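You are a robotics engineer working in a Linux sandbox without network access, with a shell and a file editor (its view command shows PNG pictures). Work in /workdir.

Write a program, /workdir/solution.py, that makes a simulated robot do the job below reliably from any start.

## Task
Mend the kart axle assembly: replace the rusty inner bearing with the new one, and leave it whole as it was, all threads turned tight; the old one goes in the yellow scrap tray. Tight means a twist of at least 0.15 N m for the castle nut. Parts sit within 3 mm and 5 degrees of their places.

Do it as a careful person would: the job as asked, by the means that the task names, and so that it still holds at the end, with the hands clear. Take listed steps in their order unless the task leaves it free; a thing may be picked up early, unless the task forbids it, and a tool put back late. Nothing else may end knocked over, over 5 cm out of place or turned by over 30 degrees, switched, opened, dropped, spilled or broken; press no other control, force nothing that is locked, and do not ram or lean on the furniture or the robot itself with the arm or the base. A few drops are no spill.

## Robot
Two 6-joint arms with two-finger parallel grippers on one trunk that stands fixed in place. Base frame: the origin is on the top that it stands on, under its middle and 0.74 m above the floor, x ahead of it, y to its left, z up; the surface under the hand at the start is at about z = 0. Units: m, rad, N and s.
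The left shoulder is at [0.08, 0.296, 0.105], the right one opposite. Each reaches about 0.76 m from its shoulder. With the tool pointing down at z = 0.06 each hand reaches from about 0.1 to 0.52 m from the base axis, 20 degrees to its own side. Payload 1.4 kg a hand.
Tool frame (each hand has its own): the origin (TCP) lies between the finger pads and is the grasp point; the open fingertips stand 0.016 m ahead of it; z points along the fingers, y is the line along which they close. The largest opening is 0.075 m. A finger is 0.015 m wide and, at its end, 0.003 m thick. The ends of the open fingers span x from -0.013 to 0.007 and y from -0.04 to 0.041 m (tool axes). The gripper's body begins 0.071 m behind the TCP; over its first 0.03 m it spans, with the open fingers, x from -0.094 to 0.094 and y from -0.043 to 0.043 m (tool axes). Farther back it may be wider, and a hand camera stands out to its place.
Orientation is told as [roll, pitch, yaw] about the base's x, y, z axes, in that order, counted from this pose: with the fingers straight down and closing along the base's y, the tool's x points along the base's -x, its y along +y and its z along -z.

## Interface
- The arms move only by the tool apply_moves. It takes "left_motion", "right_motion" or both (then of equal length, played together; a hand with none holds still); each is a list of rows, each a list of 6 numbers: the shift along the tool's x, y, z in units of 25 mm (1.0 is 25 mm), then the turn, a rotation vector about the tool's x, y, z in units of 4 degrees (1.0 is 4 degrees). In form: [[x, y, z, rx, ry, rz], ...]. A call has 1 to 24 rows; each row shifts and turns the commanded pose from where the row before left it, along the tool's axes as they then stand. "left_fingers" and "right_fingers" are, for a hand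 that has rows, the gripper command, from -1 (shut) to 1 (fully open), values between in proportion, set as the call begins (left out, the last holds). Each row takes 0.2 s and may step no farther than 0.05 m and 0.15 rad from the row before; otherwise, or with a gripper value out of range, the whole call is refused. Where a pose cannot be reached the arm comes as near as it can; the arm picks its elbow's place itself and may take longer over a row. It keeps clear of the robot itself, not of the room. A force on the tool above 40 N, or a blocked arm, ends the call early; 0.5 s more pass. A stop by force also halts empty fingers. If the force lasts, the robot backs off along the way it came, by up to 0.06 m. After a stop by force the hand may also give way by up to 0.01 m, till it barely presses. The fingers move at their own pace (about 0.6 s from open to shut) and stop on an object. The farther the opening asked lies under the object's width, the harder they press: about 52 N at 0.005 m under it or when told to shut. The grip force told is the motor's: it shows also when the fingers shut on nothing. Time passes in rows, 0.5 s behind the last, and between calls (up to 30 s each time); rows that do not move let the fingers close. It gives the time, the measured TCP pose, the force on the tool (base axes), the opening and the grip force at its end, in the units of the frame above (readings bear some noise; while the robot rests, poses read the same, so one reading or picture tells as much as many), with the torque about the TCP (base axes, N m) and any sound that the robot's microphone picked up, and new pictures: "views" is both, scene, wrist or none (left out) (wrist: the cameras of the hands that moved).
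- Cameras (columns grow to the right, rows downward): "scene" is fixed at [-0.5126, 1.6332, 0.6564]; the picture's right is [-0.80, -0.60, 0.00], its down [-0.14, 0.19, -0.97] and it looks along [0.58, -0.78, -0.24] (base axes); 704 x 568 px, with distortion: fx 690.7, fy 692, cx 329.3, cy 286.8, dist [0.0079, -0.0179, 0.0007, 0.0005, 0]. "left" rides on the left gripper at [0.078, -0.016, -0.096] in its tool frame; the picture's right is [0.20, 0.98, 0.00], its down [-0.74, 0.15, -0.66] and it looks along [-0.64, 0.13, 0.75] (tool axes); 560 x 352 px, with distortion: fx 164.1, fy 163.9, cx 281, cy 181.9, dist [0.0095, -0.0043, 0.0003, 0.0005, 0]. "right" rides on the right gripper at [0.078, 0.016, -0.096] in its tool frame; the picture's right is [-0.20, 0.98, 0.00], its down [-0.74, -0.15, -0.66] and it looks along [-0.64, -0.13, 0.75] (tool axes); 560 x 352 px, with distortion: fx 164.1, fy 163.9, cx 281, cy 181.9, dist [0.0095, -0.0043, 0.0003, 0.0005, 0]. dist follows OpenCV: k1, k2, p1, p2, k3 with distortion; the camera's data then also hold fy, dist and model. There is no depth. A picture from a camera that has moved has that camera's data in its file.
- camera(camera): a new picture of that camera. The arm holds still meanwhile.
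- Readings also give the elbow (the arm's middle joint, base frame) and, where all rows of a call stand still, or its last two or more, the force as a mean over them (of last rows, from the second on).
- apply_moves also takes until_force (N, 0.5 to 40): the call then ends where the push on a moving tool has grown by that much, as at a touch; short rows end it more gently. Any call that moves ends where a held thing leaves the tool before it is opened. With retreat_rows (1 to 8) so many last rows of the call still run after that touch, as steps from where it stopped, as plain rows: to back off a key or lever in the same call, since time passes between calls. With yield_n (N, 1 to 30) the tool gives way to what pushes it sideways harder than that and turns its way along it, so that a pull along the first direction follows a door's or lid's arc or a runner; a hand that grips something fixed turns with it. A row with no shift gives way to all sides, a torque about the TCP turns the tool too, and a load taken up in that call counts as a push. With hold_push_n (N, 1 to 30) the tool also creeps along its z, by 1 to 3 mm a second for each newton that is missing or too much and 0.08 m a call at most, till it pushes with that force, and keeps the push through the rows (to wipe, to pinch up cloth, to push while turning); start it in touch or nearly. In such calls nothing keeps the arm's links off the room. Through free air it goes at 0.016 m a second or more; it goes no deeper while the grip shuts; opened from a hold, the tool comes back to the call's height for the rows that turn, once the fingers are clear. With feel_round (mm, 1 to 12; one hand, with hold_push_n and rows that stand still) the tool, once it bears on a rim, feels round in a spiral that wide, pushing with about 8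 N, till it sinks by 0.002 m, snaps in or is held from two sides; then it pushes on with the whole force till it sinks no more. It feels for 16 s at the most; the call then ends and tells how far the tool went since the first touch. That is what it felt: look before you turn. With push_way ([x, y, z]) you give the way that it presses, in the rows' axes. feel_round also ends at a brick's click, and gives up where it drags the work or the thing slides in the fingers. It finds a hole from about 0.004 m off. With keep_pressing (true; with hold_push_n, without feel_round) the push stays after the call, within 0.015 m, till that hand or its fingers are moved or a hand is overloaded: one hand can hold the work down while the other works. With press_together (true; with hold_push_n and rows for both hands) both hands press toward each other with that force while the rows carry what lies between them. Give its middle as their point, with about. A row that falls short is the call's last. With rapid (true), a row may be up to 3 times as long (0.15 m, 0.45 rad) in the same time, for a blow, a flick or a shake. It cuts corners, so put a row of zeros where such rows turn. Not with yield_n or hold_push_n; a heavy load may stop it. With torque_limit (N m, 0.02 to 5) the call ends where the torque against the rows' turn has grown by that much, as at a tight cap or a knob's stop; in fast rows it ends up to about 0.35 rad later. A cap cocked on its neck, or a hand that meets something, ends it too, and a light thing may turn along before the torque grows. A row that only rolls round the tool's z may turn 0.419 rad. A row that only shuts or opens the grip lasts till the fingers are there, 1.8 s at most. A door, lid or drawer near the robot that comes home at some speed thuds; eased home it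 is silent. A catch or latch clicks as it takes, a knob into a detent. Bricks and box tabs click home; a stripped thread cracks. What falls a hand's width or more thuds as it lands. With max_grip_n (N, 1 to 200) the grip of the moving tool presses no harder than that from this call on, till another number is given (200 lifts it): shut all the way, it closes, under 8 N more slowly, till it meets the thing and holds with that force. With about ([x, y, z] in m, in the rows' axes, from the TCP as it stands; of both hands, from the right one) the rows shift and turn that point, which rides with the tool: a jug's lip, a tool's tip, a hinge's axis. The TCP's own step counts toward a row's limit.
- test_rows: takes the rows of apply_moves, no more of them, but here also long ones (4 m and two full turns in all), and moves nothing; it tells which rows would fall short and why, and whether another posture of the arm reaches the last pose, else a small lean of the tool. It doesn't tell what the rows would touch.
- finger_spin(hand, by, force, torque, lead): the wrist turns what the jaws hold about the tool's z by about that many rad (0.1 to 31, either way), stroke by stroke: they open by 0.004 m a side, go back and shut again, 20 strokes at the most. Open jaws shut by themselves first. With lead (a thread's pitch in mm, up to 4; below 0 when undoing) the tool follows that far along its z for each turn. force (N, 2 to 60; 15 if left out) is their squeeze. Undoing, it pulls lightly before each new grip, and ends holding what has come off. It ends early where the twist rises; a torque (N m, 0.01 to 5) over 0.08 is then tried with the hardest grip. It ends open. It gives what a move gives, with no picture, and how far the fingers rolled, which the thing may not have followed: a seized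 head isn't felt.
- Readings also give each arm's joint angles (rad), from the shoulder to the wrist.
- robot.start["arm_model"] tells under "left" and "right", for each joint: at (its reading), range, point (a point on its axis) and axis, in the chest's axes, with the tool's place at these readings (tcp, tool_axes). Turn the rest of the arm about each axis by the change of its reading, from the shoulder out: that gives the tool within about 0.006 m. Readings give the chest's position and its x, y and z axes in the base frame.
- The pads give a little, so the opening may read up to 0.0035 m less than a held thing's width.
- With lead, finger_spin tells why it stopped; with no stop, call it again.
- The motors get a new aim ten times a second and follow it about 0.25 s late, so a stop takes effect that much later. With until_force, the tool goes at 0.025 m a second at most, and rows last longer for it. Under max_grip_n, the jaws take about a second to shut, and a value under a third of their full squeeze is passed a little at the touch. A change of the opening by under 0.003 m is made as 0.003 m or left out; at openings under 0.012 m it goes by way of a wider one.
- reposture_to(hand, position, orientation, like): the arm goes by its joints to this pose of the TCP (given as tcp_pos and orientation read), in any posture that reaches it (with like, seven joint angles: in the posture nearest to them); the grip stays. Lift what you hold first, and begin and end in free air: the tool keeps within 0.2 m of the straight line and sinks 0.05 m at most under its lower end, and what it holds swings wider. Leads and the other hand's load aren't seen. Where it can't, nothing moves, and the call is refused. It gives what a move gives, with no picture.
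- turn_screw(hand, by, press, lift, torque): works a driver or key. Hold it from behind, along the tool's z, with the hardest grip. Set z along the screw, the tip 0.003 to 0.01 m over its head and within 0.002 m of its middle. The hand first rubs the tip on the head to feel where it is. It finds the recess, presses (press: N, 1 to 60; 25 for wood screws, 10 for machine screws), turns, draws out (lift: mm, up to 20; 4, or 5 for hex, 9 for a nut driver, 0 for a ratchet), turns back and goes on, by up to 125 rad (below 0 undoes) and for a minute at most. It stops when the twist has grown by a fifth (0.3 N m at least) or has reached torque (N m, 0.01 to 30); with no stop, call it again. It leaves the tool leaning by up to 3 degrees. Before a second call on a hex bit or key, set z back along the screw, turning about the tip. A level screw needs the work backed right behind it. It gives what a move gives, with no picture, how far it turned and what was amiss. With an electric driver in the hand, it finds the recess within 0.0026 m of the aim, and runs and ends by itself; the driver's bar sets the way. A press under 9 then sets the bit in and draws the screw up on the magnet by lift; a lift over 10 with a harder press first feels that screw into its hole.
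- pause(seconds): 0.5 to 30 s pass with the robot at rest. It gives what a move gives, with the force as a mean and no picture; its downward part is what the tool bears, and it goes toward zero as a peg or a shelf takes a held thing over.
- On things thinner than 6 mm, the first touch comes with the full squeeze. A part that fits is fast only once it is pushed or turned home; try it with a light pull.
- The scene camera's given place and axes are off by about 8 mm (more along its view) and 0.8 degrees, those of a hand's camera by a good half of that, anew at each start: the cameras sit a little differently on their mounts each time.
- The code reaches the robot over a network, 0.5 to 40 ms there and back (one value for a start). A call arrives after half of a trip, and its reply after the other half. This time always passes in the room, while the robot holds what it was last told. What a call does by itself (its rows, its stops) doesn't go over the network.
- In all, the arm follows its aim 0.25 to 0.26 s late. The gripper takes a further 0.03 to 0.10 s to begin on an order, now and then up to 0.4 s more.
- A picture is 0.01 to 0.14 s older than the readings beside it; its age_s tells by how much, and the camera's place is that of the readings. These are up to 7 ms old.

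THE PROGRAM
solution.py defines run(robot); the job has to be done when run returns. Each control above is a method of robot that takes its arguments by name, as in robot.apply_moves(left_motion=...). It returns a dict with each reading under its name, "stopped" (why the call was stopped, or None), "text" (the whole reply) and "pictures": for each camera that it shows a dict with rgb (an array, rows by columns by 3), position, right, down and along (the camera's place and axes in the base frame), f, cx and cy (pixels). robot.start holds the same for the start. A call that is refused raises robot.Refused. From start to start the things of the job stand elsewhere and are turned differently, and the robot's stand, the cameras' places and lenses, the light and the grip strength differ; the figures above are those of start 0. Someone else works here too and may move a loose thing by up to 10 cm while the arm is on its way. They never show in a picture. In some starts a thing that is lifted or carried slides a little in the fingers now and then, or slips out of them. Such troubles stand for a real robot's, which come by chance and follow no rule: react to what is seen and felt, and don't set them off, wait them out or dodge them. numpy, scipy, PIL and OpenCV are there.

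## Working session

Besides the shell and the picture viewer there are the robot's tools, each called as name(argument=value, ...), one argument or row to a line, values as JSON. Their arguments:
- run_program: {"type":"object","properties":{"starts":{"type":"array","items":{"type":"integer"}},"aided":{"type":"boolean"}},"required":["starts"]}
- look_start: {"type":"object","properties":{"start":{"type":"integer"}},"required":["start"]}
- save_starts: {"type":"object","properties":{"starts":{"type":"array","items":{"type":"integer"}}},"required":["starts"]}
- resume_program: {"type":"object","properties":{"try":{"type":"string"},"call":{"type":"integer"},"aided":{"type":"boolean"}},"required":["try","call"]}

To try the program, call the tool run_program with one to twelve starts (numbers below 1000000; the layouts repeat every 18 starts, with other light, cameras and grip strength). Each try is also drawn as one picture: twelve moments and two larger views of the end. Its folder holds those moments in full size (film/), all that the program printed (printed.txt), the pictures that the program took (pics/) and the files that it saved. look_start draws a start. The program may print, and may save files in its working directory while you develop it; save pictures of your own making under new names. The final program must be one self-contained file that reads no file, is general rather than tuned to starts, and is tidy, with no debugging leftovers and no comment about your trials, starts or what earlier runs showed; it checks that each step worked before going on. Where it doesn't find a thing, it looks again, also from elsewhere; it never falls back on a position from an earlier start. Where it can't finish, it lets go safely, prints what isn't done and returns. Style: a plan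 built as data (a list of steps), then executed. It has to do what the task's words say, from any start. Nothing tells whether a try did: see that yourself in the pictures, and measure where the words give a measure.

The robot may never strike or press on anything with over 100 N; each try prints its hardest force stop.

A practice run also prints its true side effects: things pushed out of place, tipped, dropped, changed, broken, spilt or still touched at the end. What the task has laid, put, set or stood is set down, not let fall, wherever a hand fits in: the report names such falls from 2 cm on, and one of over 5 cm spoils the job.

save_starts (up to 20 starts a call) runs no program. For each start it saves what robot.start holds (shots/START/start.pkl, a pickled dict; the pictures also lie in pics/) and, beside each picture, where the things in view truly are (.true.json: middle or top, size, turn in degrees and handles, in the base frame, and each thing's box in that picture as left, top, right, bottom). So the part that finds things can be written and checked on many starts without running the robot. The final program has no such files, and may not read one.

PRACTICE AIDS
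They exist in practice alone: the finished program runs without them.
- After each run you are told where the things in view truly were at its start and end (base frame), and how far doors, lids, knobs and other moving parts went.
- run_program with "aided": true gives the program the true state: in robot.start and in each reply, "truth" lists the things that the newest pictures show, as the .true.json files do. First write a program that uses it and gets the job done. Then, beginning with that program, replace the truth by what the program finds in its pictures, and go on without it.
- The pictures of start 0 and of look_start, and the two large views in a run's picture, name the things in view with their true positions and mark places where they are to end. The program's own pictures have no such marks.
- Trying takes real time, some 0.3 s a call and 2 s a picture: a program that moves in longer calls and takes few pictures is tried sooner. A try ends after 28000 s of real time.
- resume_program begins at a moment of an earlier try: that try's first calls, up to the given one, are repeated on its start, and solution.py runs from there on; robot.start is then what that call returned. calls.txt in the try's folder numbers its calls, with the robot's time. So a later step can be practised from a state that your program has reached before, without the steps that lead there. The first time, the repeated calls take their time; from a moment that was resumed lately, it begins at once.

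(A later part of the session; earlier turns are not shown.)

```bash
cd /workdir && cat dev/p2c.py dev/p3.py
```

```text
# ---------------------------------------------------------------- finding things

TRAY_AREA, TRAY_FLOOR, TRAY_TOP = 0.012, 0.004, 0.028
CELL = 0.002
PLAN_VIEW = lattice(0.45, CELL, *FLAT).reshape(451, 451, 3)


def from_above(view, colour, z, covers=()):
    """A level grid about the camera, and where on it the picture shows a colour."""
    points = PLAN_VIEW + at(view.pose.p, z)
    pixels = view.project(points)
    mask = view.sample(view.coloured(colour), pixels) * view.shows(pixels)
    mask[mask > 0] *= ~hidden(view.pose.p, points[mask > 0], covers, 0.004)
    return points, mask


def candidates(view, part, bottom, covers=()):
    """Places where a part's colour shows in a patch of its size, best first."""
    points, mask = from_above(view, part.colour, bottom + part.patch[1], covers)
    size = round((1.6 * part.radius + 0.005) / CELL)
    distance = np.hypot(*np.mgrid[-size - 1:size + 2, -size - 1:size + 2])
    inner, outer = (np.maximum(0, 1 - np.abs(distance - radius)) for radius in (part.patch[0] / CELL, size))
    share = cv2.filter2D(mask, -1, inner / inner.sum() - outer / outer.sum())
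    share[(np.linalg.norm(points - view.pose.p, axis=2) > 0.5) | (np.linalg.norm(points, axis=2) > 0.45)] = 0
    peaks = []
    while len(peaks) < 5 and share.max() > 0.22:
        row, column = np.unravel_index(share.argmax(), share.shape)
        peaks.append(at(points[row, column], 0.0))
        cv2.circle(share, (int(column), int(row)), size // 2, 0, -1)
    return peaks


def find_part(view, part, covers, hint=None):
    """Where a part stands on the table, if the picture shows it; places near the hint count for more."""
    best, found, mask = 0.5, None, view.coloured(part.colour)
    for guess in candidates(view, part, 0.0, covers) + ([] if hint is None else [hint]):
        pose, score = fit_part(view, part, Pose(guess), 0.012, FLAT, covers)
        if hint is not None:
            score += 0.1 - np.linalg.norm(pose.p - hint)
        if score > best and view.sample(mask, view.project(pose(circle(*part.patch, 16)))[None]).mean() > 0.2:
            best, found = score, pose.p
    return found


def find_tray(view, covers):
    """The share of the yellow tray that the picture shows, and the corners of that piece."""
    points, mask = from_above(view, "yellow", 0.016, covers)
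    mask = np.uint8((mask > 0.5) & (np.linalg.norm(points, axis=2) < 0.45))
    count, labels, stats, _ = cv2.connectedComponentsWithStats(cv2.morphologyEx(mask, cv2.MORPH_CLOSE, np.ones((5, 5))))
    if count < 2:
        return 0.0, None
    patch = points[labels == 1 + stats[1:, cv2.CC_STAT_AREA].argmax()]
    corners = cv2.boxPoints(cv2.minAreaRect(np.float32(patch[:, :2])))
    return len(patch) * CELL ** 2 / TRAY_AREA, np.c_[corners, np.zeros(4)]


# ---------------------------------------------------------------- one hand

BIAS_LIMIT = np.array([0.012, 0.012, 0.025, 0.07, 0.07, 0.07])


@dataclass
class Load:
    """A part between the fingers."""

    part: Part
    offset: np.ndarray  # of the middle of its bottom, in tool axes
    lean: float

    def tool(self, point, yaw):
        """The tool's pose that stands the part upright on a point."""
        axes = aim(yaw, self.lean)
        return Pose(point - axes @ self.offset, axes)

    def points(self, pose):
        rings = [circle(radius, z, 20) for radius in (self.part.radius, self.part.radius / 2) for z in (0.0, self.part.height)]
        return pose(self.offset) + np.vstack(rings)


class Hand:
    """Moves one arm to true poses in the frame of the axle's base plate."""

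    def __init__(self, robot, side):
        self.robot, self.side, self.reply = robot, side, robot.start
        self.inward = 1 if side == "right" else -1
        self.chain = Chain(robot.start, side)
        self.q = np.array(self.reading("joint angles"))[JOINTS]
        self.command, self.bias = self.read_pose(), np.zeros(6)
        self.given_seat = self.command.inverse() * View(robot.start["pictures"][side]).given
        self.load, self.snapped = None, False
        self.forget(ORIGIN)

    def forget(self, origin):
        """Begins the calibration anew, with the robot's origin about at this place."""
        self.calibration = Calibration(self.chain, origin)
        self.play, self.slack = 0.0, np.zeros(6)
        self.seat_known = self.calibrated = False

    # Where it is and where it can go

    def reading(self, name):
        return self.reply[f"{self.side}_{name}"]

    @property
    def width(self):
        return self.reading("gripper_width")

    def read_pose(self):
        return Pose(self.reading("tcp_pos"), Rotation.from_euler("xyz", self.reading("orientation")).as_matrix() @ DOWN)

    def correction(self, q):
        return self.calibration.frames(q, self.play, slack=self.slack)[0]

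    def pose(self):
        return self.correction(self.q) * self.read_pose()

    def lag(self):
        """How far the tool is above its command; it presses down with about 0.85 N for each mm."""
        return self.read_pose().p[2] - self.command.p[2]

    def foot(self):
        return at(self.calibration.frames(self.q, 0.0)[1][0], 0.0)

    def radial(self, point):
        return bearing(point - self.foot())

    def polar(self, pose):
        """A pose as distance and bearing from the arm's foot, height, yaw from that bearing, and lean."""
        yaw, lean = attitude(pose)
        radial = self.radial(pose.p)
        return np.array([math.hypot(*(pose.p - self.foot())[:2]), radial, pose.p[2], math.remainder(yaw - radial, math.tau), lean])

    def posed(self, distance, radial, z, turn, lean):
        return Pose(at(self.foot() + distance * heading(radial), z), aim(radial + turn, lean))

    def as_read(self, pose):
        """What the motors read when the tool truly is at a pose, and the room that the joints then have."""
        q = self.q
        for _ in range(3):
            read = self.correction(q).inverse() * pose
            q, room = self.chain.solve(read)
            if room == -1.0:
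                break
        return read, room

    def reaches(self, *poses):
        return all(self.as_read(pose)[1] >= 0.04 for pose in poses)

    def stretched(self, pose):
        """The pose with as much more lean as the arm needs to reach it."""
        yaw, lean = attitude(pose)
        return next(filter(self.reaches, (Pose(pose.p, aim(yaw, lean + more)) for more in np.arange(0, 0.5, 0.05))), pose)

    def is_allowed(self, *poses):
        """Whether the robot would go through these poses without coming too near itself."""
        reads = [self.command] + [self.as_read(pose)[0] for pose in poses]
        steps = [before.inverse() * after for before, after in zip(reads, reads[1:])]
        rows = [np.r_[step.p / 0.025, np.degrees(turn_of(step.R)) / 4].tolist() for step in steps]
        return "fall short" not in self.robot.test_rows(**{f"{self.side}_motion": rows})["text"]

    def bulk(self, pose, width):
        points = hand_points(pose, width)
        return np.vstack([points, self.load.points(pose)]) if self.load else points

    # Moving

    def call(self, control, **arguments):
        self.reply = {**self.reply, **getattr(self.robot, control)(**arguments)}
        q = np.array(self.reading("joint angles"))[JOINTS]
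        self.play = float(np.clip(self.play + (q[0] - self.q[0]) / 0.002, -1, 1))
        self.slack = self.slack * math.exp(-np.abs(q - self.q).max() / 0.3)
        self.q = q
        self.snapped |= any(line.startswith("heard") and "snap" in line for line in self.reply["text"].splitlines())
        return self.reply

    def rows_to(self, goal, step):
        """Rows from the commanded pose to a goal; they lie on the robot's grid of 0.1 mm and 0.01 degrees."""
        start, rows = self.command, []
        whole = turn_of(start.R.T @ goal.R)
        count = max(1, math.ceil(np.linalg.norm(goal.p - start.p) / step), math.ceil(np.linalg.norm(whole) / min(5 * step, 0.147)))
        for share in np.arange(1, count + 1) / count:
            shift = np.round((start.p + share * (goal.p - start.p) - self.command.p) @ self.command.R, 4)
            turn = np.round(np.degrees(turn_of(self.command.R.T @ start.R @ spin(share * whole))), 2)
            self.command = self.command * Pose(shift, spin(np.radians(turn)))
            rows.append(np.r_[shift / 0.025, turn / 4].tolist())
        return rows

    def play_rows(self, rows, opening=None, **options):
        """Runs rows; tells whether they ran to their end."""
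        if opening is not None:
            options[f"{self.side}_fingers"] = float(np.clip(2 * opening / OPEN - 1, -1, 1))
        for first in range(0, len(rows), 24):
            reply = self.call("apply_moves", **{f"{self.side}_motion": rows[first:first + 24]}, **options)
            cut_short = reply["stopped"] or "out of reach" in reply["text"]
            if cut_short:
                self.command = self.read_pose()
            if self.load and self.width < self.load.part.width / 2:
                self.command = self.read_pose()
                raise Mishap(f"the {self.load.part.name} slipped out of the fingers")
            if cut_short:
                return False
        return True

    def move(self, *poses, step=0.03, **options):
        goals = [self.as_read(pose)[0].nudged(self.bias) for pose in poses]
        return self.play_rows([row for goal in goals for row in self.rows_to(goal, step)], **options)

    def trim(self, pose, tolerance=0.0006, tries=8):
        """Works off what friction and sag leave between the tool and the pose that it was sent to."""
        for _ in range(tries):
            error = pose.minus(self.pose())
            if np.linalg.norm(error[:3]) < tolerance and np.linalg.norm(error[3:]) < 15 * tolerance:
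                break
            self.bias = np.clip(self.bias + 0.8 * error, -BIAS_LIMIT, BIAS_LIMIT)
            self.move(pose, step=0.01)

    def go(self, pose, tolerance=0.0006, tries=8):
        if not self.move(pose, step=0.01):
            raise Mishap("the arm was stopped")
        self.trim(pose, tolerance, tries)

    def lower(self, goal, press=0.008):
        """Sinks to a pose in short legs, or till it presses on something or snaps home; gives the height that is left."""
        left = asked = self.pose().p[2] - goal.p[2]
        self.snapped = False
        while left > 0.0005:
            leg = min(0.006, left + 0.001)
            asked -= leg
            moved = self.move(goal.shifted(UP * asked), step=0.0035)
            error = goal.minus(self.pose())
            sunk, left = left + error[2], -error[2]
            self.bias[:2] = np.clip(self.bias[:2] + 0.5 * error[:2], -0.007, 0.007)
            if not moved or self.snapped or (self.lag() > press and sunk < leg / 2):
                self.bias[2] = 0.0
                self.move(goal.shifted(UP * left))
                return left
        self.bias[2] += asked
        return left

    def rise(self, height, step=0.015):
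        self.play_rows(self.rows_to(self.as_read(self.pose().shifted(UP * height))[0].nudged(self.bias), step))

    def set_fingers(self, opening):
        self.play_rows([[0.0] * 6], opening=opening, max_grip_n=200)

    def take(self, part, point):
        """Shuts the fingers on a part that stands on a point."""
        self.set_fingers(0.0)
        if not -0.002 < self.width - part.width < 0.004:
            self.set_fingers(part.gap)
            raise Mishap(f"the fingers missed the {part.name}")
        self.load = Load(part, self.pose().inverse()(point) * [1, 0, 1], attitude(self.pose())[1])

    def let_go(self):
        gap, self.load = self.load.part.gap, None
        self.set_fingers(gap)

    # Seeing

    def picture(self):
        """A picture with the camera's expected pose, and the hand and its load masked out."""
        view = View(self.call("camera", camera=self.side)["pictures"][self.side])
        view.shot = {"q": self.q, "play": self.play, "seat": self.given_seat, "tool": view.given * self.given_seat.inverse()}
        self.place(view)
        for body in (finger(-1, self.width), finger(1, self.width), PALM):
            view.block(body, self.calibration.seat(self.given_seat))
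        if self.load:
            view.block(self.load.points(self.pose()))
        return view

    def place(self, view):
        view.pose = self.correction(self.q) * view.shot["tool"] * self.calibration.seat(self.given_seat)

    def learn_seat(self):
        """Finds how the camera sits on the hand from the fingers' outline."""
        shots = []
        for opening in (OPEN, 0.025, 0.05):
            self.set_fingers(opening)
            view = self.picture()
            view.blocked[:] = 0
            shots.append((view, self.given_seat, self.width))
        self.set_fingers(OPEN)
        share, fit = fit_seat(shots)
        self.seat_known = share > 0.5
        if self.seat_known:
            self.calibration.seat_fit = fit
            self.calibration.learn()

    def sight(self, view, outline):
        """Corrects the calibration and the view's pose by the base plate; tells whether that was seen."""
        expected, spread = self.calibration.expect(view.shot)
        share, fit = fit_stand(view, expected, spread, outline)
        if share > 0.6:
            self.slack = self.calibration.learn(dict(view.shot, about=expected, information=fit[0], goal=fit[1]))
            self.place(view)
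        return share > 0.6
```

```bash
cd /workdir && cat dev/p4.py
```

```text
# ---------------------------------------------------------------- what is where

AXLE_TIP = 0.125
AXLE = [(0, 0, 0.021, 0, 0.036), (0, 0, 0.01, 0.036, AXLE_TIP)]
THREAD, PITCH, SIXTH = 0.009, 0.0015, math.pi / 3


class Bench:
    """What is known of the things on the table."""

    def __init__(self):
        self.turn = 0.0         # of the base plate
        self.mounted = [OLD, SPACER, HUB, OUTER, COLLAR, NUT, CAP]
        self.lying = {}         # where the other parts were last known to be
        self.laid = {}          # the hand, yaw and lean with which they were set down, if they have not stirred
        self.undone = 0.0       # how far the nut is up its thread
        self.flats = 0.0        # a yaw at which the jaws meet the nut's flats
        self.tray, self.tray_share = None, 0.0
        self.cells = lattice(0.35, 0.01, *FLAT)
        self.bare = np.zeros(len(self.cells))

    def seat(self, part):
        return UP * (part.seat + (self.undone if part is NUT else 0.0))

    def top(self):
        return max([AXLE_TIP] + [self.seat(part)[2] + part.height for part in self.mounted])

    def drums(self, *ignored):
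        """The axle, the parts, the tray and the base plate as upright drums."""
        places = {**{part: self.seat(part) for part in self.mounted}, **self.lying}
        drums = AXLE + [drum for part, place in places.items() if part not in ignored for drum in part.drums(place)]
        if self.tray is not None and "tray" not in ignored:
            drums += [(*(0.55 * self.tray.mean(0) + 0.45 * corner)[:2], 0.04, 0, TRAY_TOP) for corner in self.tray]
        if "plate" not in ignored:
            tiles = (np.mgrid[:4, :4].reshape(2, -1).T - 1.5) * PLATE_HALF / 2 @ spin(UP * self.turn).T[:2, :2]
            drums += [(*tile, 0.022, 0, PLATE_TOP) for tile in tiles]
        return drums

    def outline(self, eye):
        return stand_outline(eye, self.turn, self.drums("plate"), HUB in self.mounted)

    def put(self, part, point):
        """Notes that a part lies on the table at a point or, without one, that it is on the axle."""
        self.remove(part)
        if point is None:
            self.mounted.append(part)
        else:
            self.lying[part] = at(point, 0.0)

    def remove(self, part):
        self.mounted = [other for other in self.mounted if other is not part]
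        self.lying.pop(part, None)
        self.laid.pop(part, None)

    def note_part(self, view, part):
        """Looks for a part in a picture; tells whether it was found."""
        hint = self.lying.get(part)
        found = find_part(view, part, self.drums(part), hint)
        if found is not None and not (part in self.laid and np.linalg.norm(found - hint) < 0.0035):
            self.put(part, found)
        return found is not None

    def note_tray(self, view):
        share, corners = find_tray(view, self.drums("tray"))
        if max(0.3, min(self.tray_share, 0.9)) < share < 1.6:
            self.tray, self.tray_share = corners, share
            return share > 0.9
        return False

    def note_bare(self, view, robot_drums):
        """Counts for each cell of the table how often it showed wood and how often something unknown."""
        pixels = view.project(self.cells)
        seen = view.shows(pixels) & ~hidden(view.pose.p, self.cells, self.drums() + robot_drums, 0.008)
        self.bare += seen * (2 * view.sample(view.coloured("wood"), pixels[None])[0] - 1)

    def meets_unknown(self, points):
        """Whether several of the low points lie over things that are not known."""
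        low = points[points[:, 2] < 0.055]
        return (np.linalg.norm(low[:, None, :2] - self.cells[self.bare < -1.5, :2], axis=2) < 0.007).any(1).sum() > 3

    def is_bare(self, point, radius):
        distance = np.linalg.norm(self.cells - point, axis=1)
        return (self.bare[distance < radius + 0.005] > 0).mean() > 0.9 and (self.bare[distance < 0.065] < 0).mean() < 0.06


# ---------------------------------------------------------------- the job

# Places from which the base plate is measured: ahead of the axle, inward of it, height, yaw and lean.
VIEWPOINTS = [(-0.06, 0, 0.19, 0, 0.25), (0.01, 0, 0.19, 0, 0.3), (-0.02, 0.08, 0.17, -0.6, 0.15), (-0.02, -0.08, 0.17, 0.7, 0.15),
              (-0.09, -0.09, 0.06, 0, 0.3), (-0.09, 0, 0.12, 0, 0), (0, 0, 0.17, 0, 0.35)]
# Places from which the table is searched, and the place of an idle hand: distance from the foot, inward bearing, height, lean.
LOOKOUTS = [(0.21, 0.8, 0.22, 0.15), (0.21, 0.45, 0.22, 0.1), (0.21, 1.15, 0.22, 0.1), (0.32, 0.45, 0.19, 0.3), (0.33, 0.95, 0.19, 0.3)]
REST = (0.2, 0.0, 0.33, 0.9)
# Turns of the hand away from the line to its foot, best first.
TURNS = [0, 0.3, -0.3, 0.6, -0.6, 0.9, -0.9, 1.2, -1.2, 1.5, -1.5]
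# Offsets, ahead and to the side, with which a part is offered to the axle.
OFFERS = 0.0025 * np.array([(0, 0), (-1, 0), (1, 0), (0, 1), (0, -1), (-2, 0), (2, 0), (-1, 1), (-1, -1), (1, 1), (1, -1)])


class Job:
    """The steps of the repair. Each can be begun again after a mishap."""

    def __init__(self, robot):
        self.hands = [Hand(robot, "right"), Hand(robot, "left")]    # the one nearer the axle first
        self.hand = None
        self.bench = Bench()
        self.reserved = np.zeros((0, 3))    # room that parked parts have to leave free
        self.spurned = []                   # poses that were tried in vain

    # Getting about

    def robot_drums(self):
        right, left = (hand.foot() for hand in self.hands)
        mast = (right + left) / 2 - [0.06, 0, 0]
        return [(*right[:2], 0.055, 0, 0.15), (*left[:2], 0.055, 0, 0.15), (*mast[:2], 0.05, 0, 0.05), (*mast[:2], 0.04, 0, 0.095),
                (mast[0] - 0.015, mast[1], 0.022, 0, 1.0)]

    def travel(self, goal, opening=None):
        """Swings the hand about its foot to a pose, high enough to clear all that is known; tells whether it got there."""
        hand, drums = self.hand, self.bench.drums()
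        start, end = hand.polar(hand.pose()), hand.polar(goal)
        way = np.linspace(start, end, 2 + int(np.linalg.norm((end - start) * [1, 0.33, 1, 0.16, 0.16]) / 0.02))
        width = max(hand.width, opening or 0.0)
        heights = [stop[2] + overlap(hand.bulk(hand.posed(*stop), width), drums, 0.015) for stop in way]
        highs = maximum_filter1d(heights, 3)
        way[:, 2] = np.minimum(np.maximum.accumulate(highs), np.maximum.accumulate(highs[::-1])[::-1])
        poses = [hand.posed(*stop) for stop in way] + [Pose(at(goal.p, heights[-1]), goal.R)]
        hand.bias = np.r_[UP * np.clip(-hand.lag(), 0.0, 0.012), 0, 0, 0]
        return hand.move(*map(hand.stretched, poses), opening=opening)

    def stand_at(self, place):
        distance, inward, z, lean = place
        return self.travel(self.hand.posed(distance, inward * self.hand.inward, z, 0.0, lean), OPEN)

    def rest(self):
        self.stand_at(LOOKOUTS[0])
        self.stand_at(REST)
        self.hand = None

    def wake(self, hand):
        """Makes this the working hand."""
        if self.hand is not hand:
            if self.hand:
                self.rest()
            self.hand = hand
            self.stand_at(LOOKOUTS[0])

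    def use(self, hand):
        self.wake(hand)
        if not hand.calibrated:
            self.calibrate()

    def has_room(self, hand, pose, part, *ignored):
        """Whether a hand, opened for a part, can come down to a pose."""
        points, above = hand_points(pose, part.gap), pose.shifted(UP * 0.06)
        return (not overlap(points, self.bench.drums(part, *ignored) + self.robot_drums(), 0.006)
                and not self.bench.meets_unknown(points)
                and not any(np.abs(pose.minus(tried) * [1, 1, 1, 0.1, 0.1, 0.1]).max() < 0.008 for tried in self.spurned)
                and hand.reaches(pose, above) and (hand is not self.hand or hand.is_allowed(above, pose)))

    # Looking

    def calibrate(self):
        """Measures the working hand against the base plate from several sides."""
        hand, views = self.hand, []
        for ahead, inward, z, turn, lean in VIEWPOINTS:
            yaw = hand.radial(ORIGIN)
            point = ahead * heading(yaw) + inward * hand.inward * heading(yaw + math.pi / 2) + z * UP
            place = hand.polar(Pose(point, aim(yaw + turn * hand.inward, lean)))
            pose = hand.posed(max(place[0], 0.21), *place[1:])
            if overlap(hand_points(pose, OPEN), self.robot_drums(), 0.005):
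                continue
            self.travel(pose, OPEN)
            if not hand.seat_known:
                hand.learn_seat()
            view = hand.picture()
            if hand.sight(view, self.bench.outline) or (not views and self.find_turn(view)):
                views.append(view)
        if len(views) < 4 or not hand.seat_known:
            hand.forget(hand.calibration.origin.p)
            raise Mishap("the base plate was not seen well enough")
        hand.calibrated = True
        return views

    def find_turn(self, view):
        """Tries the base plate at other angles, unless a hand has measured it already."""
        if not any(hand.calibrated for hand in self.hands):
            for self.bench.turn in np.radians([15, -15, 30, -30, 45, 0]):
                if self.hand.sight(view, self.bench.outline):
                    return True
        return False

    def views_of_table(self, hint=None):
        """Pictures from above a place, then from ever more places, by either hand."""
        for hand in sorted(self.hands, key=lambda hand: hand is not self.hand):
            self.use(hand)
            if hint is not None:
                distance, radial = hand.polar(Pose(hint))[:2]
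                for aside in (0.0, 0.25, -0.25):
                    inward = np.clip(radial * hand.inward + aside, 0.3, 1.3)
                    self.stand_at((np.clip(distance - 0.02, 0.21, 0.42), inward, 0.16, 0.15))
                    yield hand.picture()
            for place in LOOKOUTS:
                self.stand_at(place)
                yield hand.picture()

    def locate(self, part):
        """Searches the table for a part; one that is not there is taken to be on the axle."""
        hint = self.bench.lying.get(part)
        if not any(self.bench.note_part(view, part) for view in self.views_of_table(hint)):
            if hint is not None and np.linalg.norm(hint) < 0.06:
                self.bench.put(part, None)
            raise Mishap(f"the {part.name} was not found")

    def locate_tray(self):
        hint = None if self.bench.tray is None else self.bench.tray.mean(0)
        self.bench.tray, self.bench.tray_share = None, 0.0
        if not any(self.bench.note_tray(view) for view in self.views_of_table(hint)):
            raise Mishap("the scrap tray was not found")

    # Choosing how to hold and where to put

    def nut_swing(self, hand, lean):
        """The two yaws between which a hand can work the nut, if there are any."""
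        radial = hand.radial(ORIGIN)
        for span in (2 * SIXTH, SIXTH):
            for low in sorted(self.bench.flats + SIXTH * np.arange(-4, 4), key=lambda low: abs(low + span / 2 - radial))[:2]:
                poses = [grasp(ORIGIN, z, yaw, lean) for z in (NUT.seat, AXLE_TIP + 0.02) for yaw in (low, low + span / 2, low + span)]
                if hand.reaches(*poses) and not any(overlap(hand_points(pose, NUT.gap), self.robot_drums(), 0.01) for pose in poses):
                    return low, low + span
        return None

    def leans(self, hand, part):
        """The leans with which a hand can take a part off the axle and put it on."""
        for lean in part.lean + np.arange(0, 0.65 - part.lean, 0.1):
            poses = [grasp(ORIGIN, z + part.hold, hand.radial(ORIGIN), lean) for z in (part.seat, AXLE_TIP + 0.03)]
            if self.nut_swing(hand, lean) if part is NUT else hand.reaches(*poses):
                yield lean

    def choose_grip(self, part, point, *ignored):
        """A hand, yaw and lean that serve both the axle and a point of the table."""
        grips = [self.bench.laid[part]] if part in self.bench.laid else []
        for hand in self.hands:
            grips += [(hand, hand.radial(point) + turn, lean) for turn, lean in product(TURNS, self.leans(hand, part))]
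        for hand, yaw, lean in grips:
            if self.has_room(hand, grasp(point, point[2] + part.hold, yaw, lean), part, *ignored):
                return hand, yaw, lean
        self.spurned.clear()
        raise Mishap(f"no hand has room for the {part.name}")

    def tray_spot(self):
        return at(self.bench.tray.mean(0), TRAY_FLOOR)

    def free_spot(self):
        """A place near the axle where the hand can set its load down, and the hand's yaw there."""
        hand, load, drums = self.hand, self.hand.load, self.bench.drums()
        spots = [spot for spot in lattice(0.3, 0.02, *FLAT) if spot[0] < 0.125 and 0.2 < np.linalg.norm(spot - hand.foot()) < 0.48
                 and 0.1 < hand.radial(spot) * hand.inward < 1.5 and self.bench.is_bare(spot, load.part.radius)
                 and not overlap(spot + circle(load.part.radius, 0.0, 20), drums, 0.02)
                 and not overlap(self.reserved, load.part.drums(spot), 0.015)]
        choices = [(spot, turn) for spot in spots for turn in TURNS[:7]]
        for spot, turn in sorted(choices, key=lambda choice: np.linalg.norm(choice[0]) + 0.07 * abs(choice[1])):
            pose = load.tool(spot, hand.radial(spot) + turn)
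            if not overlap(hand_points(pose, load.part.gap), drums, 0.012) and self.has_room(hand, pose, load.part):
                return spot, hand.radial(spot) + turn
        raise Mishap(f"there is no free place for the {load.part.name}")

    # Taking and setting down

    def pick_up(self, part):
        """Takes a part from the table, after a close look at it."""
        bench = self.bench
        for _ in range(5):
            point = bench.lying[part]
            hand, yaw, lean = self.choose_grip(part, point)
            if hand is not self.hand or not hand.calibrated:
                self.use(hand)
                continue
            self.travel(grasp(point, part.height + 0.04, yaw, lean), part.gap)
            if not bench.note_part(hand.picture(), part):
                self.locate(part)
            elif np.linalg.norm(bench.lying[part] - point) < 0.006:
                return self.close_on(part, bench.lying[part], yaw, lean)
        raise Mishap(f"the {part.name} could not be approached")

    def close_on(self, part, point, yaw, lean):
        """Grips a part on the table; for a flat one the fingertips feel for the table first."""
        hand, flat = self.hand, part.hold < 0.003
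        pose = grasp(point, 0.0 if flat else part.hold, yaw, lean)
        self.spurned.append(pose)
        hand.go(grasp(point, part.height + 0.005, yaw, lean), 0.001)
        depth = 0.007 * flat
        left = hand.lower(pose.shifted(-UP * depth)) - depth
        if left > 0.0045:
            raise Mishap(f"the fingers met something beside the {part.name}")
< truncated lines 298-307 >
...     hand, load = self.hand, self.hand.load
        self.spurned.append(load.tool(point, yaw))
        hand.go(load.tool(point + UP * 0.018, yaw), 0.002, 3)
        left = hand.lower(load.tool(point - UP * 0.01, yaw)) - 0.01
        if left > 0.01:
            hand.rise(0.03)
            raise Mishap(f"the {load.part.name} met something on the way down")
        self.spurned.pop()
        place = hand.pose()(load.offset)
        hand.let_go()
        hand.rise(load.part.height - load.part.hold + 0.04)
        return place

    def park(self):
        """Sets the load down on a free place and looks whether it stands there."""
        hand, load, part = self.hand, self.hand.load, self.hand.load.part
        spot, yaw = self.free_spot()
        self.travel(load.tool(spot + UP * 0.03, yaw))
        self.bench.put(part, self.set_down(spot, yaw))
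        self.bench.laid[part] = hand, yaw, load.lean
        if not self.bench.note_part(hand.picture(), part):
            self.locate(part)

    def hover_over_axle(self, part, yaw, lean):
        self.travel(grasp(ORIGIN, self.bench.top() + 0.02, yaw, lean), part.gap)
        self.hand.sight(self.hand.picture(), self.bench.outline)

    def take_off(self, part, hand=None, lean=None):
        """Takes the topmost part off the axle."""
        if hand is None:
            hand = next((hand for hand in self.hands if any(self.leans(hand, part))), self.hands[0])
        self.use(hand)
        lean = lean or next(self.leans(hand, part), part.lean)
        if part is NUT:
            yaw = self.unscrew(lean)
        else:
            yaw = hand.radial(ORIGIN)
            self.hover_over_axle(part, yaw, lean)
            hand.go(grasp(ORIGIN, part.seat + part.height + 0.006, yaw, lean), 0.0015, 3)
            self.grip_on_axle(part, grasp(ORIGIN, part.seat + part.hold, yaw, lean))
        self.bench.remove(part)
        clear = hand.load.tool(UP * (self.bench.top() + 0.022), yaw)
        hand.bias[2] = 0.0
        hand.move(clear, step=0.007)
        if clear.p[2] - hand.pose().p[2] > 0.02:
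            hand.move(hand.pose())
            hand.let_go()
            self.bench.put(part, None)
            raise Mishap(f"the {part.name} does not come off")

    def grip_on_axle(self, part, pose):
        hand, depth = self.hand, 0.007 * (part is COLLAR)
        left = hand.lower(pose.shifted(-UP * depth)) - depth
        if left > 0.004:
            raise Mishap(f"the fingers met something above the {part.name}")
        hand.trim(pose.shifted(UP * (left if depth else max(left, 0.0))), 0.0007, 4)
        hand.take(part, self.bench.seat(part) + UP * (left + part.hold) * bool(depth))

    def offer(self, seat, yaw, slack=0.004):
        """Lowers the load onto the axle, a little to another side each time that it is stopped short; yields when it is down."""
        hand, load = self.hand, self.hand.load
        height = self.bench.top() + 0.006
        self.travel(load.tool(UP * (height + 0.012), yaw))
        for ahead, aside in OFFERS:
            offset = ahead * heading(yaw) + aside * heading(yaw + math.pi / 2)
            hand.go(load.tool(offset + UP * height, yaw))
            left = hand.lower(load.tool(offset + UP * (seat - 0.006), yaw)) - 0.006
            if left < slack:
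                yield offset
            height = seat + left + 0.006
            hand.rise(0.008)
        hand.move(load.tool(UP * (self.bench.top() + 0.022), yaw), step=0.007)
        raise Mishap(f"the {load.part.name} does not go on")

    # The castle nut

    def nut_pose(self, yaw, lean, pull=0.0):
        return grasp(ORIGIN, NUT.seat + max(NUT.hold, self.bench.undone - 0.001) + pull, yaw, lean)

    def stroke(self, start, end, lean, pull=0.0, step=0.14, **options):
        """Turns the hand about the axle."""
        yaws = np.linspace(start, end, 1 + math.ceil(abs(end - start) / step))[1:]
        return self.hand.move(*(self.nut_pose(yaw, lean, pull) for yaw in yaws), **options)

    def grip_nut(self, lean, end):
        """Turns the open jaws to one end of their swing and grips the nut by its flats; gives the swing."""
        hand, widths = self.hand, []
        swing = self.nut_swing(hand, lean) or (self.bench.flats, self.bench.flats + SIXTH)
        inward = (swing[1 - end] - swing[end]) / abs(swing[1] - swing[0])
        for yaw in swing[end] + inward * SIXTH * np.arange(3) / 3:
            self.close_on_nut(yaw, lean)
            if not widths and hand.width < NUT.width + 0.0008:
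                return swing
            widths.append(hand.width * np.exp(6j * yaw))
            hand.let_go()
        self.bench.flats = np.angle(-sum(widths)) / 6
        swing = self.nut_swing(hand, lean) or (self.bench.flats, self.bench.flats + SIXTH)
        self.close_on_nut(swing[end], lean)
        return swing

    def close_on_nut(self, yaw, lean):
        hand = self.hand
        self.stroke(attitude(hand.pose())[0], yaw, lean)
        hand.trim(self.nut_pose(yaw, lean), 0.001, 2)
        hand.take(NUT, self.bench.seat(NUT))

    def nut_is_loose(self, yaw, lean):
        """Pulls lightly at the nut."""
        hand = self.hand
        before = hand.pose().p[2]
        hand.move(self.nut_pose(yaw, lean, 0.011), step=0.005)
        if hand.pose().p[2] - before > 0.0035:
            return True
        hand.move(self.nut_pose(yaw, lean), step=0.01)
        return False

    def unscrew(self, lean):
        """Turns the nut till it comes off; gives the yaw at which the hand holds it."""
        hand, bench = self.hand, self.bench
        swing = self.nut_swing(hand, lean)
        if swing is None:
            raise Mishap("no hand can turn the castle nut")
        self.hover_over_axle(NUT, swing[0], lean)
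        hand.go(self.nut_pose(swing[0], lean), 0.001, 3)
        turned = 0.0
        while turned < 9 * math.tau:
            low, high = self.grip_nut(lean, 0)
            self.stroke(low, high + 0.01, lean, 0.002)
            turned += high - low
            bench.undone = min(THREAD, bench.undone + PITCH * (high - low) / math.tau)
            if bench.undone > THREAD - 0.0011 and self.nut_is_loose(high, lean):
                bench.undone = THREAD
                return high
            hand.let_go()
        raise Mishap("the castle nut does not come off")

    def screw_on(self):
        """Sets the nut on its thread and turns it till it is tight."""
        hand, bench, lean = self.hand, self.bench, self.hand.load.lean
        low, high = self.nut_swing(hand, lean) or (bench.flats, bench.flats + SIXTH)
        next(self.offer(NUT.seat + THREAD, high, 0.003))
        bench.undone, travel = THREAD, 0.0
        bench.put(NUT, None)
        while travel < THREAD + 2.5 * PITCH:
            ran = self.stroke(high, low, lean, -0.002, 0.05 if bench.undone < 0.0016 else 0.14, torque_limit=0.3)
            yaw = attitude(hand.pose())[0]
            travel += PITCH * (high - yaw) / math.tau
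            bench.undone = max(0.0, THREAD - travel)
            tight = not ran and self.tighten(yaw, lean)
            hand.move(self.nut_pose(attitude(hand.pose())[0], lean))
            hand.let_go()
            if tight and bench.undone < 0.002:
                bench.undone = 0.0
                return
            if tight:
                raise Mishap("the castle nut jams before it is down")
            low, high = self.grip_nut(lean, 1)
        raise Mishap("the castle nut does not get tight")

    def tighten(self, yaw, lean):
        """Twists on by degrees; tells whether the nut holds against a firm twist."""
        for twist in np.radians(np.arange(1, 9)):
            self.hand.move(self.nut_pose(yaw - twist, lean))
            if self.hand.reading("ft_torque")[2] > 0.5:
                return True
        return False

    # The steps

    def draw_back(self):
        """Takes both hands toward the trunk, away from what stands beside them."""
        for self.hand in self.hands:
            pose = self.hand.pose()
            self.hand.move(pose.shifted(-0.07 * unit(at(pose.p, 0.0))))
            self.hand.move(self.hand.posed(0.21, 0.3 * self.hand.inward, 0.21, 0.0, 0.25))
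        self.hand = None

    def find_assembly(self):
        """Finds the hub, gives it to the nearer hand and measures that hand against it."""
        self.bench = Bench()
        for hand in self.hands:
            hand.forget(ORIGIN)
        for place in LOOKOUTS[:3]:
            sightings = []
            for self.hand in self.hands:
                self.stand_at(place)
                sightings += [(self.hand, point) for point in candidates(self.hand.picture(), HUB, HUB.seat)[:1]]
            if sightings:
                break
        else:
            raise Mishap("the hub was not found")
        main, hub = min(sightings, key=lambda seen: np.linalg.norm(seen[1] - seen[0].foot()))
        self.hands.sort(key=lambda hand: hand is not main)
        for hand in self.hands:
            hand.forget(-hub)
        self.hand = self.hands[1]
        self.rest()
        self.wake(main)
        views = self.calibrate()
        self.hands[1].forget(at(main.foot() - main.chain.points[0], 0.0))
        self.bench.flats = self.bench.turn
        for view in views:
            self.bench.note_tray(view)
        any(self.bench.note_part(view, NEW) for view in views)
        for view in views:
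            self.bench.note_bare(view, self.robot_drums())

    def find_supplies(self):
        """Finds the new bearing and the tray, and keeps the hands' room at both free of parked parts."""
        bench = self.bench
        if NEW not in bench.lying:
            self.locate(NEW)
        if bench.tray is None:
            self.locate_tray()
        self.use(self.hands[0])
        for part, point, ignored in ((NEW, bench.lying[NEW], ()), (OLD, self.tray_spot(), ("tray",))):
            _, yaw, lean = self.choose_grip(part, point, *bench.mounted, *ignored)
            self.reserved = np.vstack([self.reserved, hand_points(grasp(point, point[2], yaw, lean), part.gap)])

    def set_aside(self, part):
        if part in self.bench.lying:
            self.locate(part)
            return
        if not (self.hand and self.hand.load):
            self.take_off(part)
        self.park()

    def scrap(self, part):
        bench = self.bench
        if self.hand.load:
            self.park()
        if part in bench.mounted:
            hand, _, lean = self.choose_grip(part, self.tray_spot(), "tray")
            self.take_off(part, hand, lean)
        else:
            self.pick_up(part)
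        hand, load = self.hand, self.hand.load
        for back in (0.05, 0.09, 0.02):
            spot = self.tray_spot()
            yaw = hand.radial(spot)
            self.travel(load.tool(spot - back * heading(yaw) + UP * 0.08, yaw))
            if bench.note_tray(hand.picture()):
                break
        else:
            self.park()
            self.locate_tray()
            raise Mishap("the scrap tray was not where it had been")
        spot = self.tray_spot()
        self.travel(load.tool(spot + UP * 0.045, hand.radial(spot)))
        place = self.set_down(spot, hand.radial(spot))
        view = hand.picture()
        if view.sample(view.coloured(part.colour), view.project(at(place, TRAY_FLOOR) + circle(*part.patch, 16))[None]).mean() < 0.3:
            bench.put(part, place)
            raise Mishap(f"the {part.name} is not seen in the tray")

    def fetch(self, part):
        """Gets a part into the hand for mounting, with a fresh grip."""
        if self.hand.load:
            self.park()
        if part in self.bench.mounted:
            self.take_off(part)
        else:
            self.pick_up(part)

    def withdraw(self):
        self.hand.rise(self.bench.top() + 0.04 - self.hand.pose().p[2])

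    def mount(self, part):
        self.fetch(part)
        next(self.offer(part.seat, self.hand.radial(ORIGIN)))
        self.hand.let_go()
        self.bench.put(part, None)
        self.withdraw()

    def screw(self, part):
        self.fetch(part)
        self.screw_on()
        self.withdraw()

    def press(self, part):
        self.fetch(part)
        hand, yaw = self.hand, self.hand.radial(ORIGIN)
        for offset in self.offer(part.seat, yaw):
            if not hand.snapped:
                hand.lower(hand.load.tool(offset + UP * (part.seat - 0.006), yaw), 0.032)
            if hand.snapped:
                break
        hand.let_go()
        self.bench.put(part, None)
        self.withdraw()

    def recover(self):
        """Notes where a part that slipped has gone, and lifts the hand clear."""
        hand = self.hand
        if hand is None:
            return
        if hand.load and hand.width < hand.load.part.width / 2:
            point = hand.pose()(hand.load.offset)
            self.bench.put(hand.load.part, None if math.hypot(*point[:2]) < 0.006 and point[2] < AXLE_TIP else point)
            hand.let_go()
        if math.hypot(*hand.pose().p[:2]) < 0.03:
            self.withdraw()
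        else:
            hand.rise(0.04)

    def stand_down(self):
        """Sets down what is still held and takes the hand away."""
        if self.hand and self.hand.load:
            self.park()
        if self.hand:
            self.rest()


PLAN = [
    ("draw the hands back", Job.draw_back),
    ("find the axle assembly", Job.find_assembly),
    ("find the new bearing and the scrap tray", Job.find_supplies),
    ("pull off the dust cap", Job.set_aside, CAP),
    ("unscrew the castle nut", Job.set_aside, NUT),
    ("lift off the collar", Job.set_aside, COLLAR),
    ("lift out the outer bearing", Job.set_aside, OUTER),
    ("lift off the hub", Job.set_aside, HUB),
    ("lift off the spacer", Job.set_aside, SPACER),
    ("put the rusty bearing in the scrap tray", Job.scrap, OLD),
    ("fit the new bearing", Job.mount, NEW),
    ("fit the spacer", Job.mount, SPACER),
    ("fit the hub", Job.mount, HUB),
    ("fit the outer bearing", Job.mount, OUTER),
    ("fit the collar", Job.mount, COLLAR),
    ("screw the castle nut tight", Job.screw, NUT),
    ("press on the dust cap", Job.press, CAP),
    ("take the hands clear", Job.stand_down),
]


def attempt(job, robot, action, *arguments):
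    """Does a step, again after a mishap; gives None or what went wrong last."""
    problem = None
    for _ in range(5):
        try:
            if problem:
                job.recover()
            action(job, *arguments)
            return None
        except (Mishap, robot.Refused) as error:
            problem = error
    return problem


def run(robot):
    job = Job(robot)
    for index, (_, action, *arguments) in enumerate(PLAN):
        problem = attempt(job, robot, action, *arguments)
        if problem:
            attempt(job, robot, lambda job: (job.recover(), job.stand_down()))
            print(f"Stopped: {problem}. Not done: " + "; ".join(step[0] for step in PLAN[index:]))
            return
```

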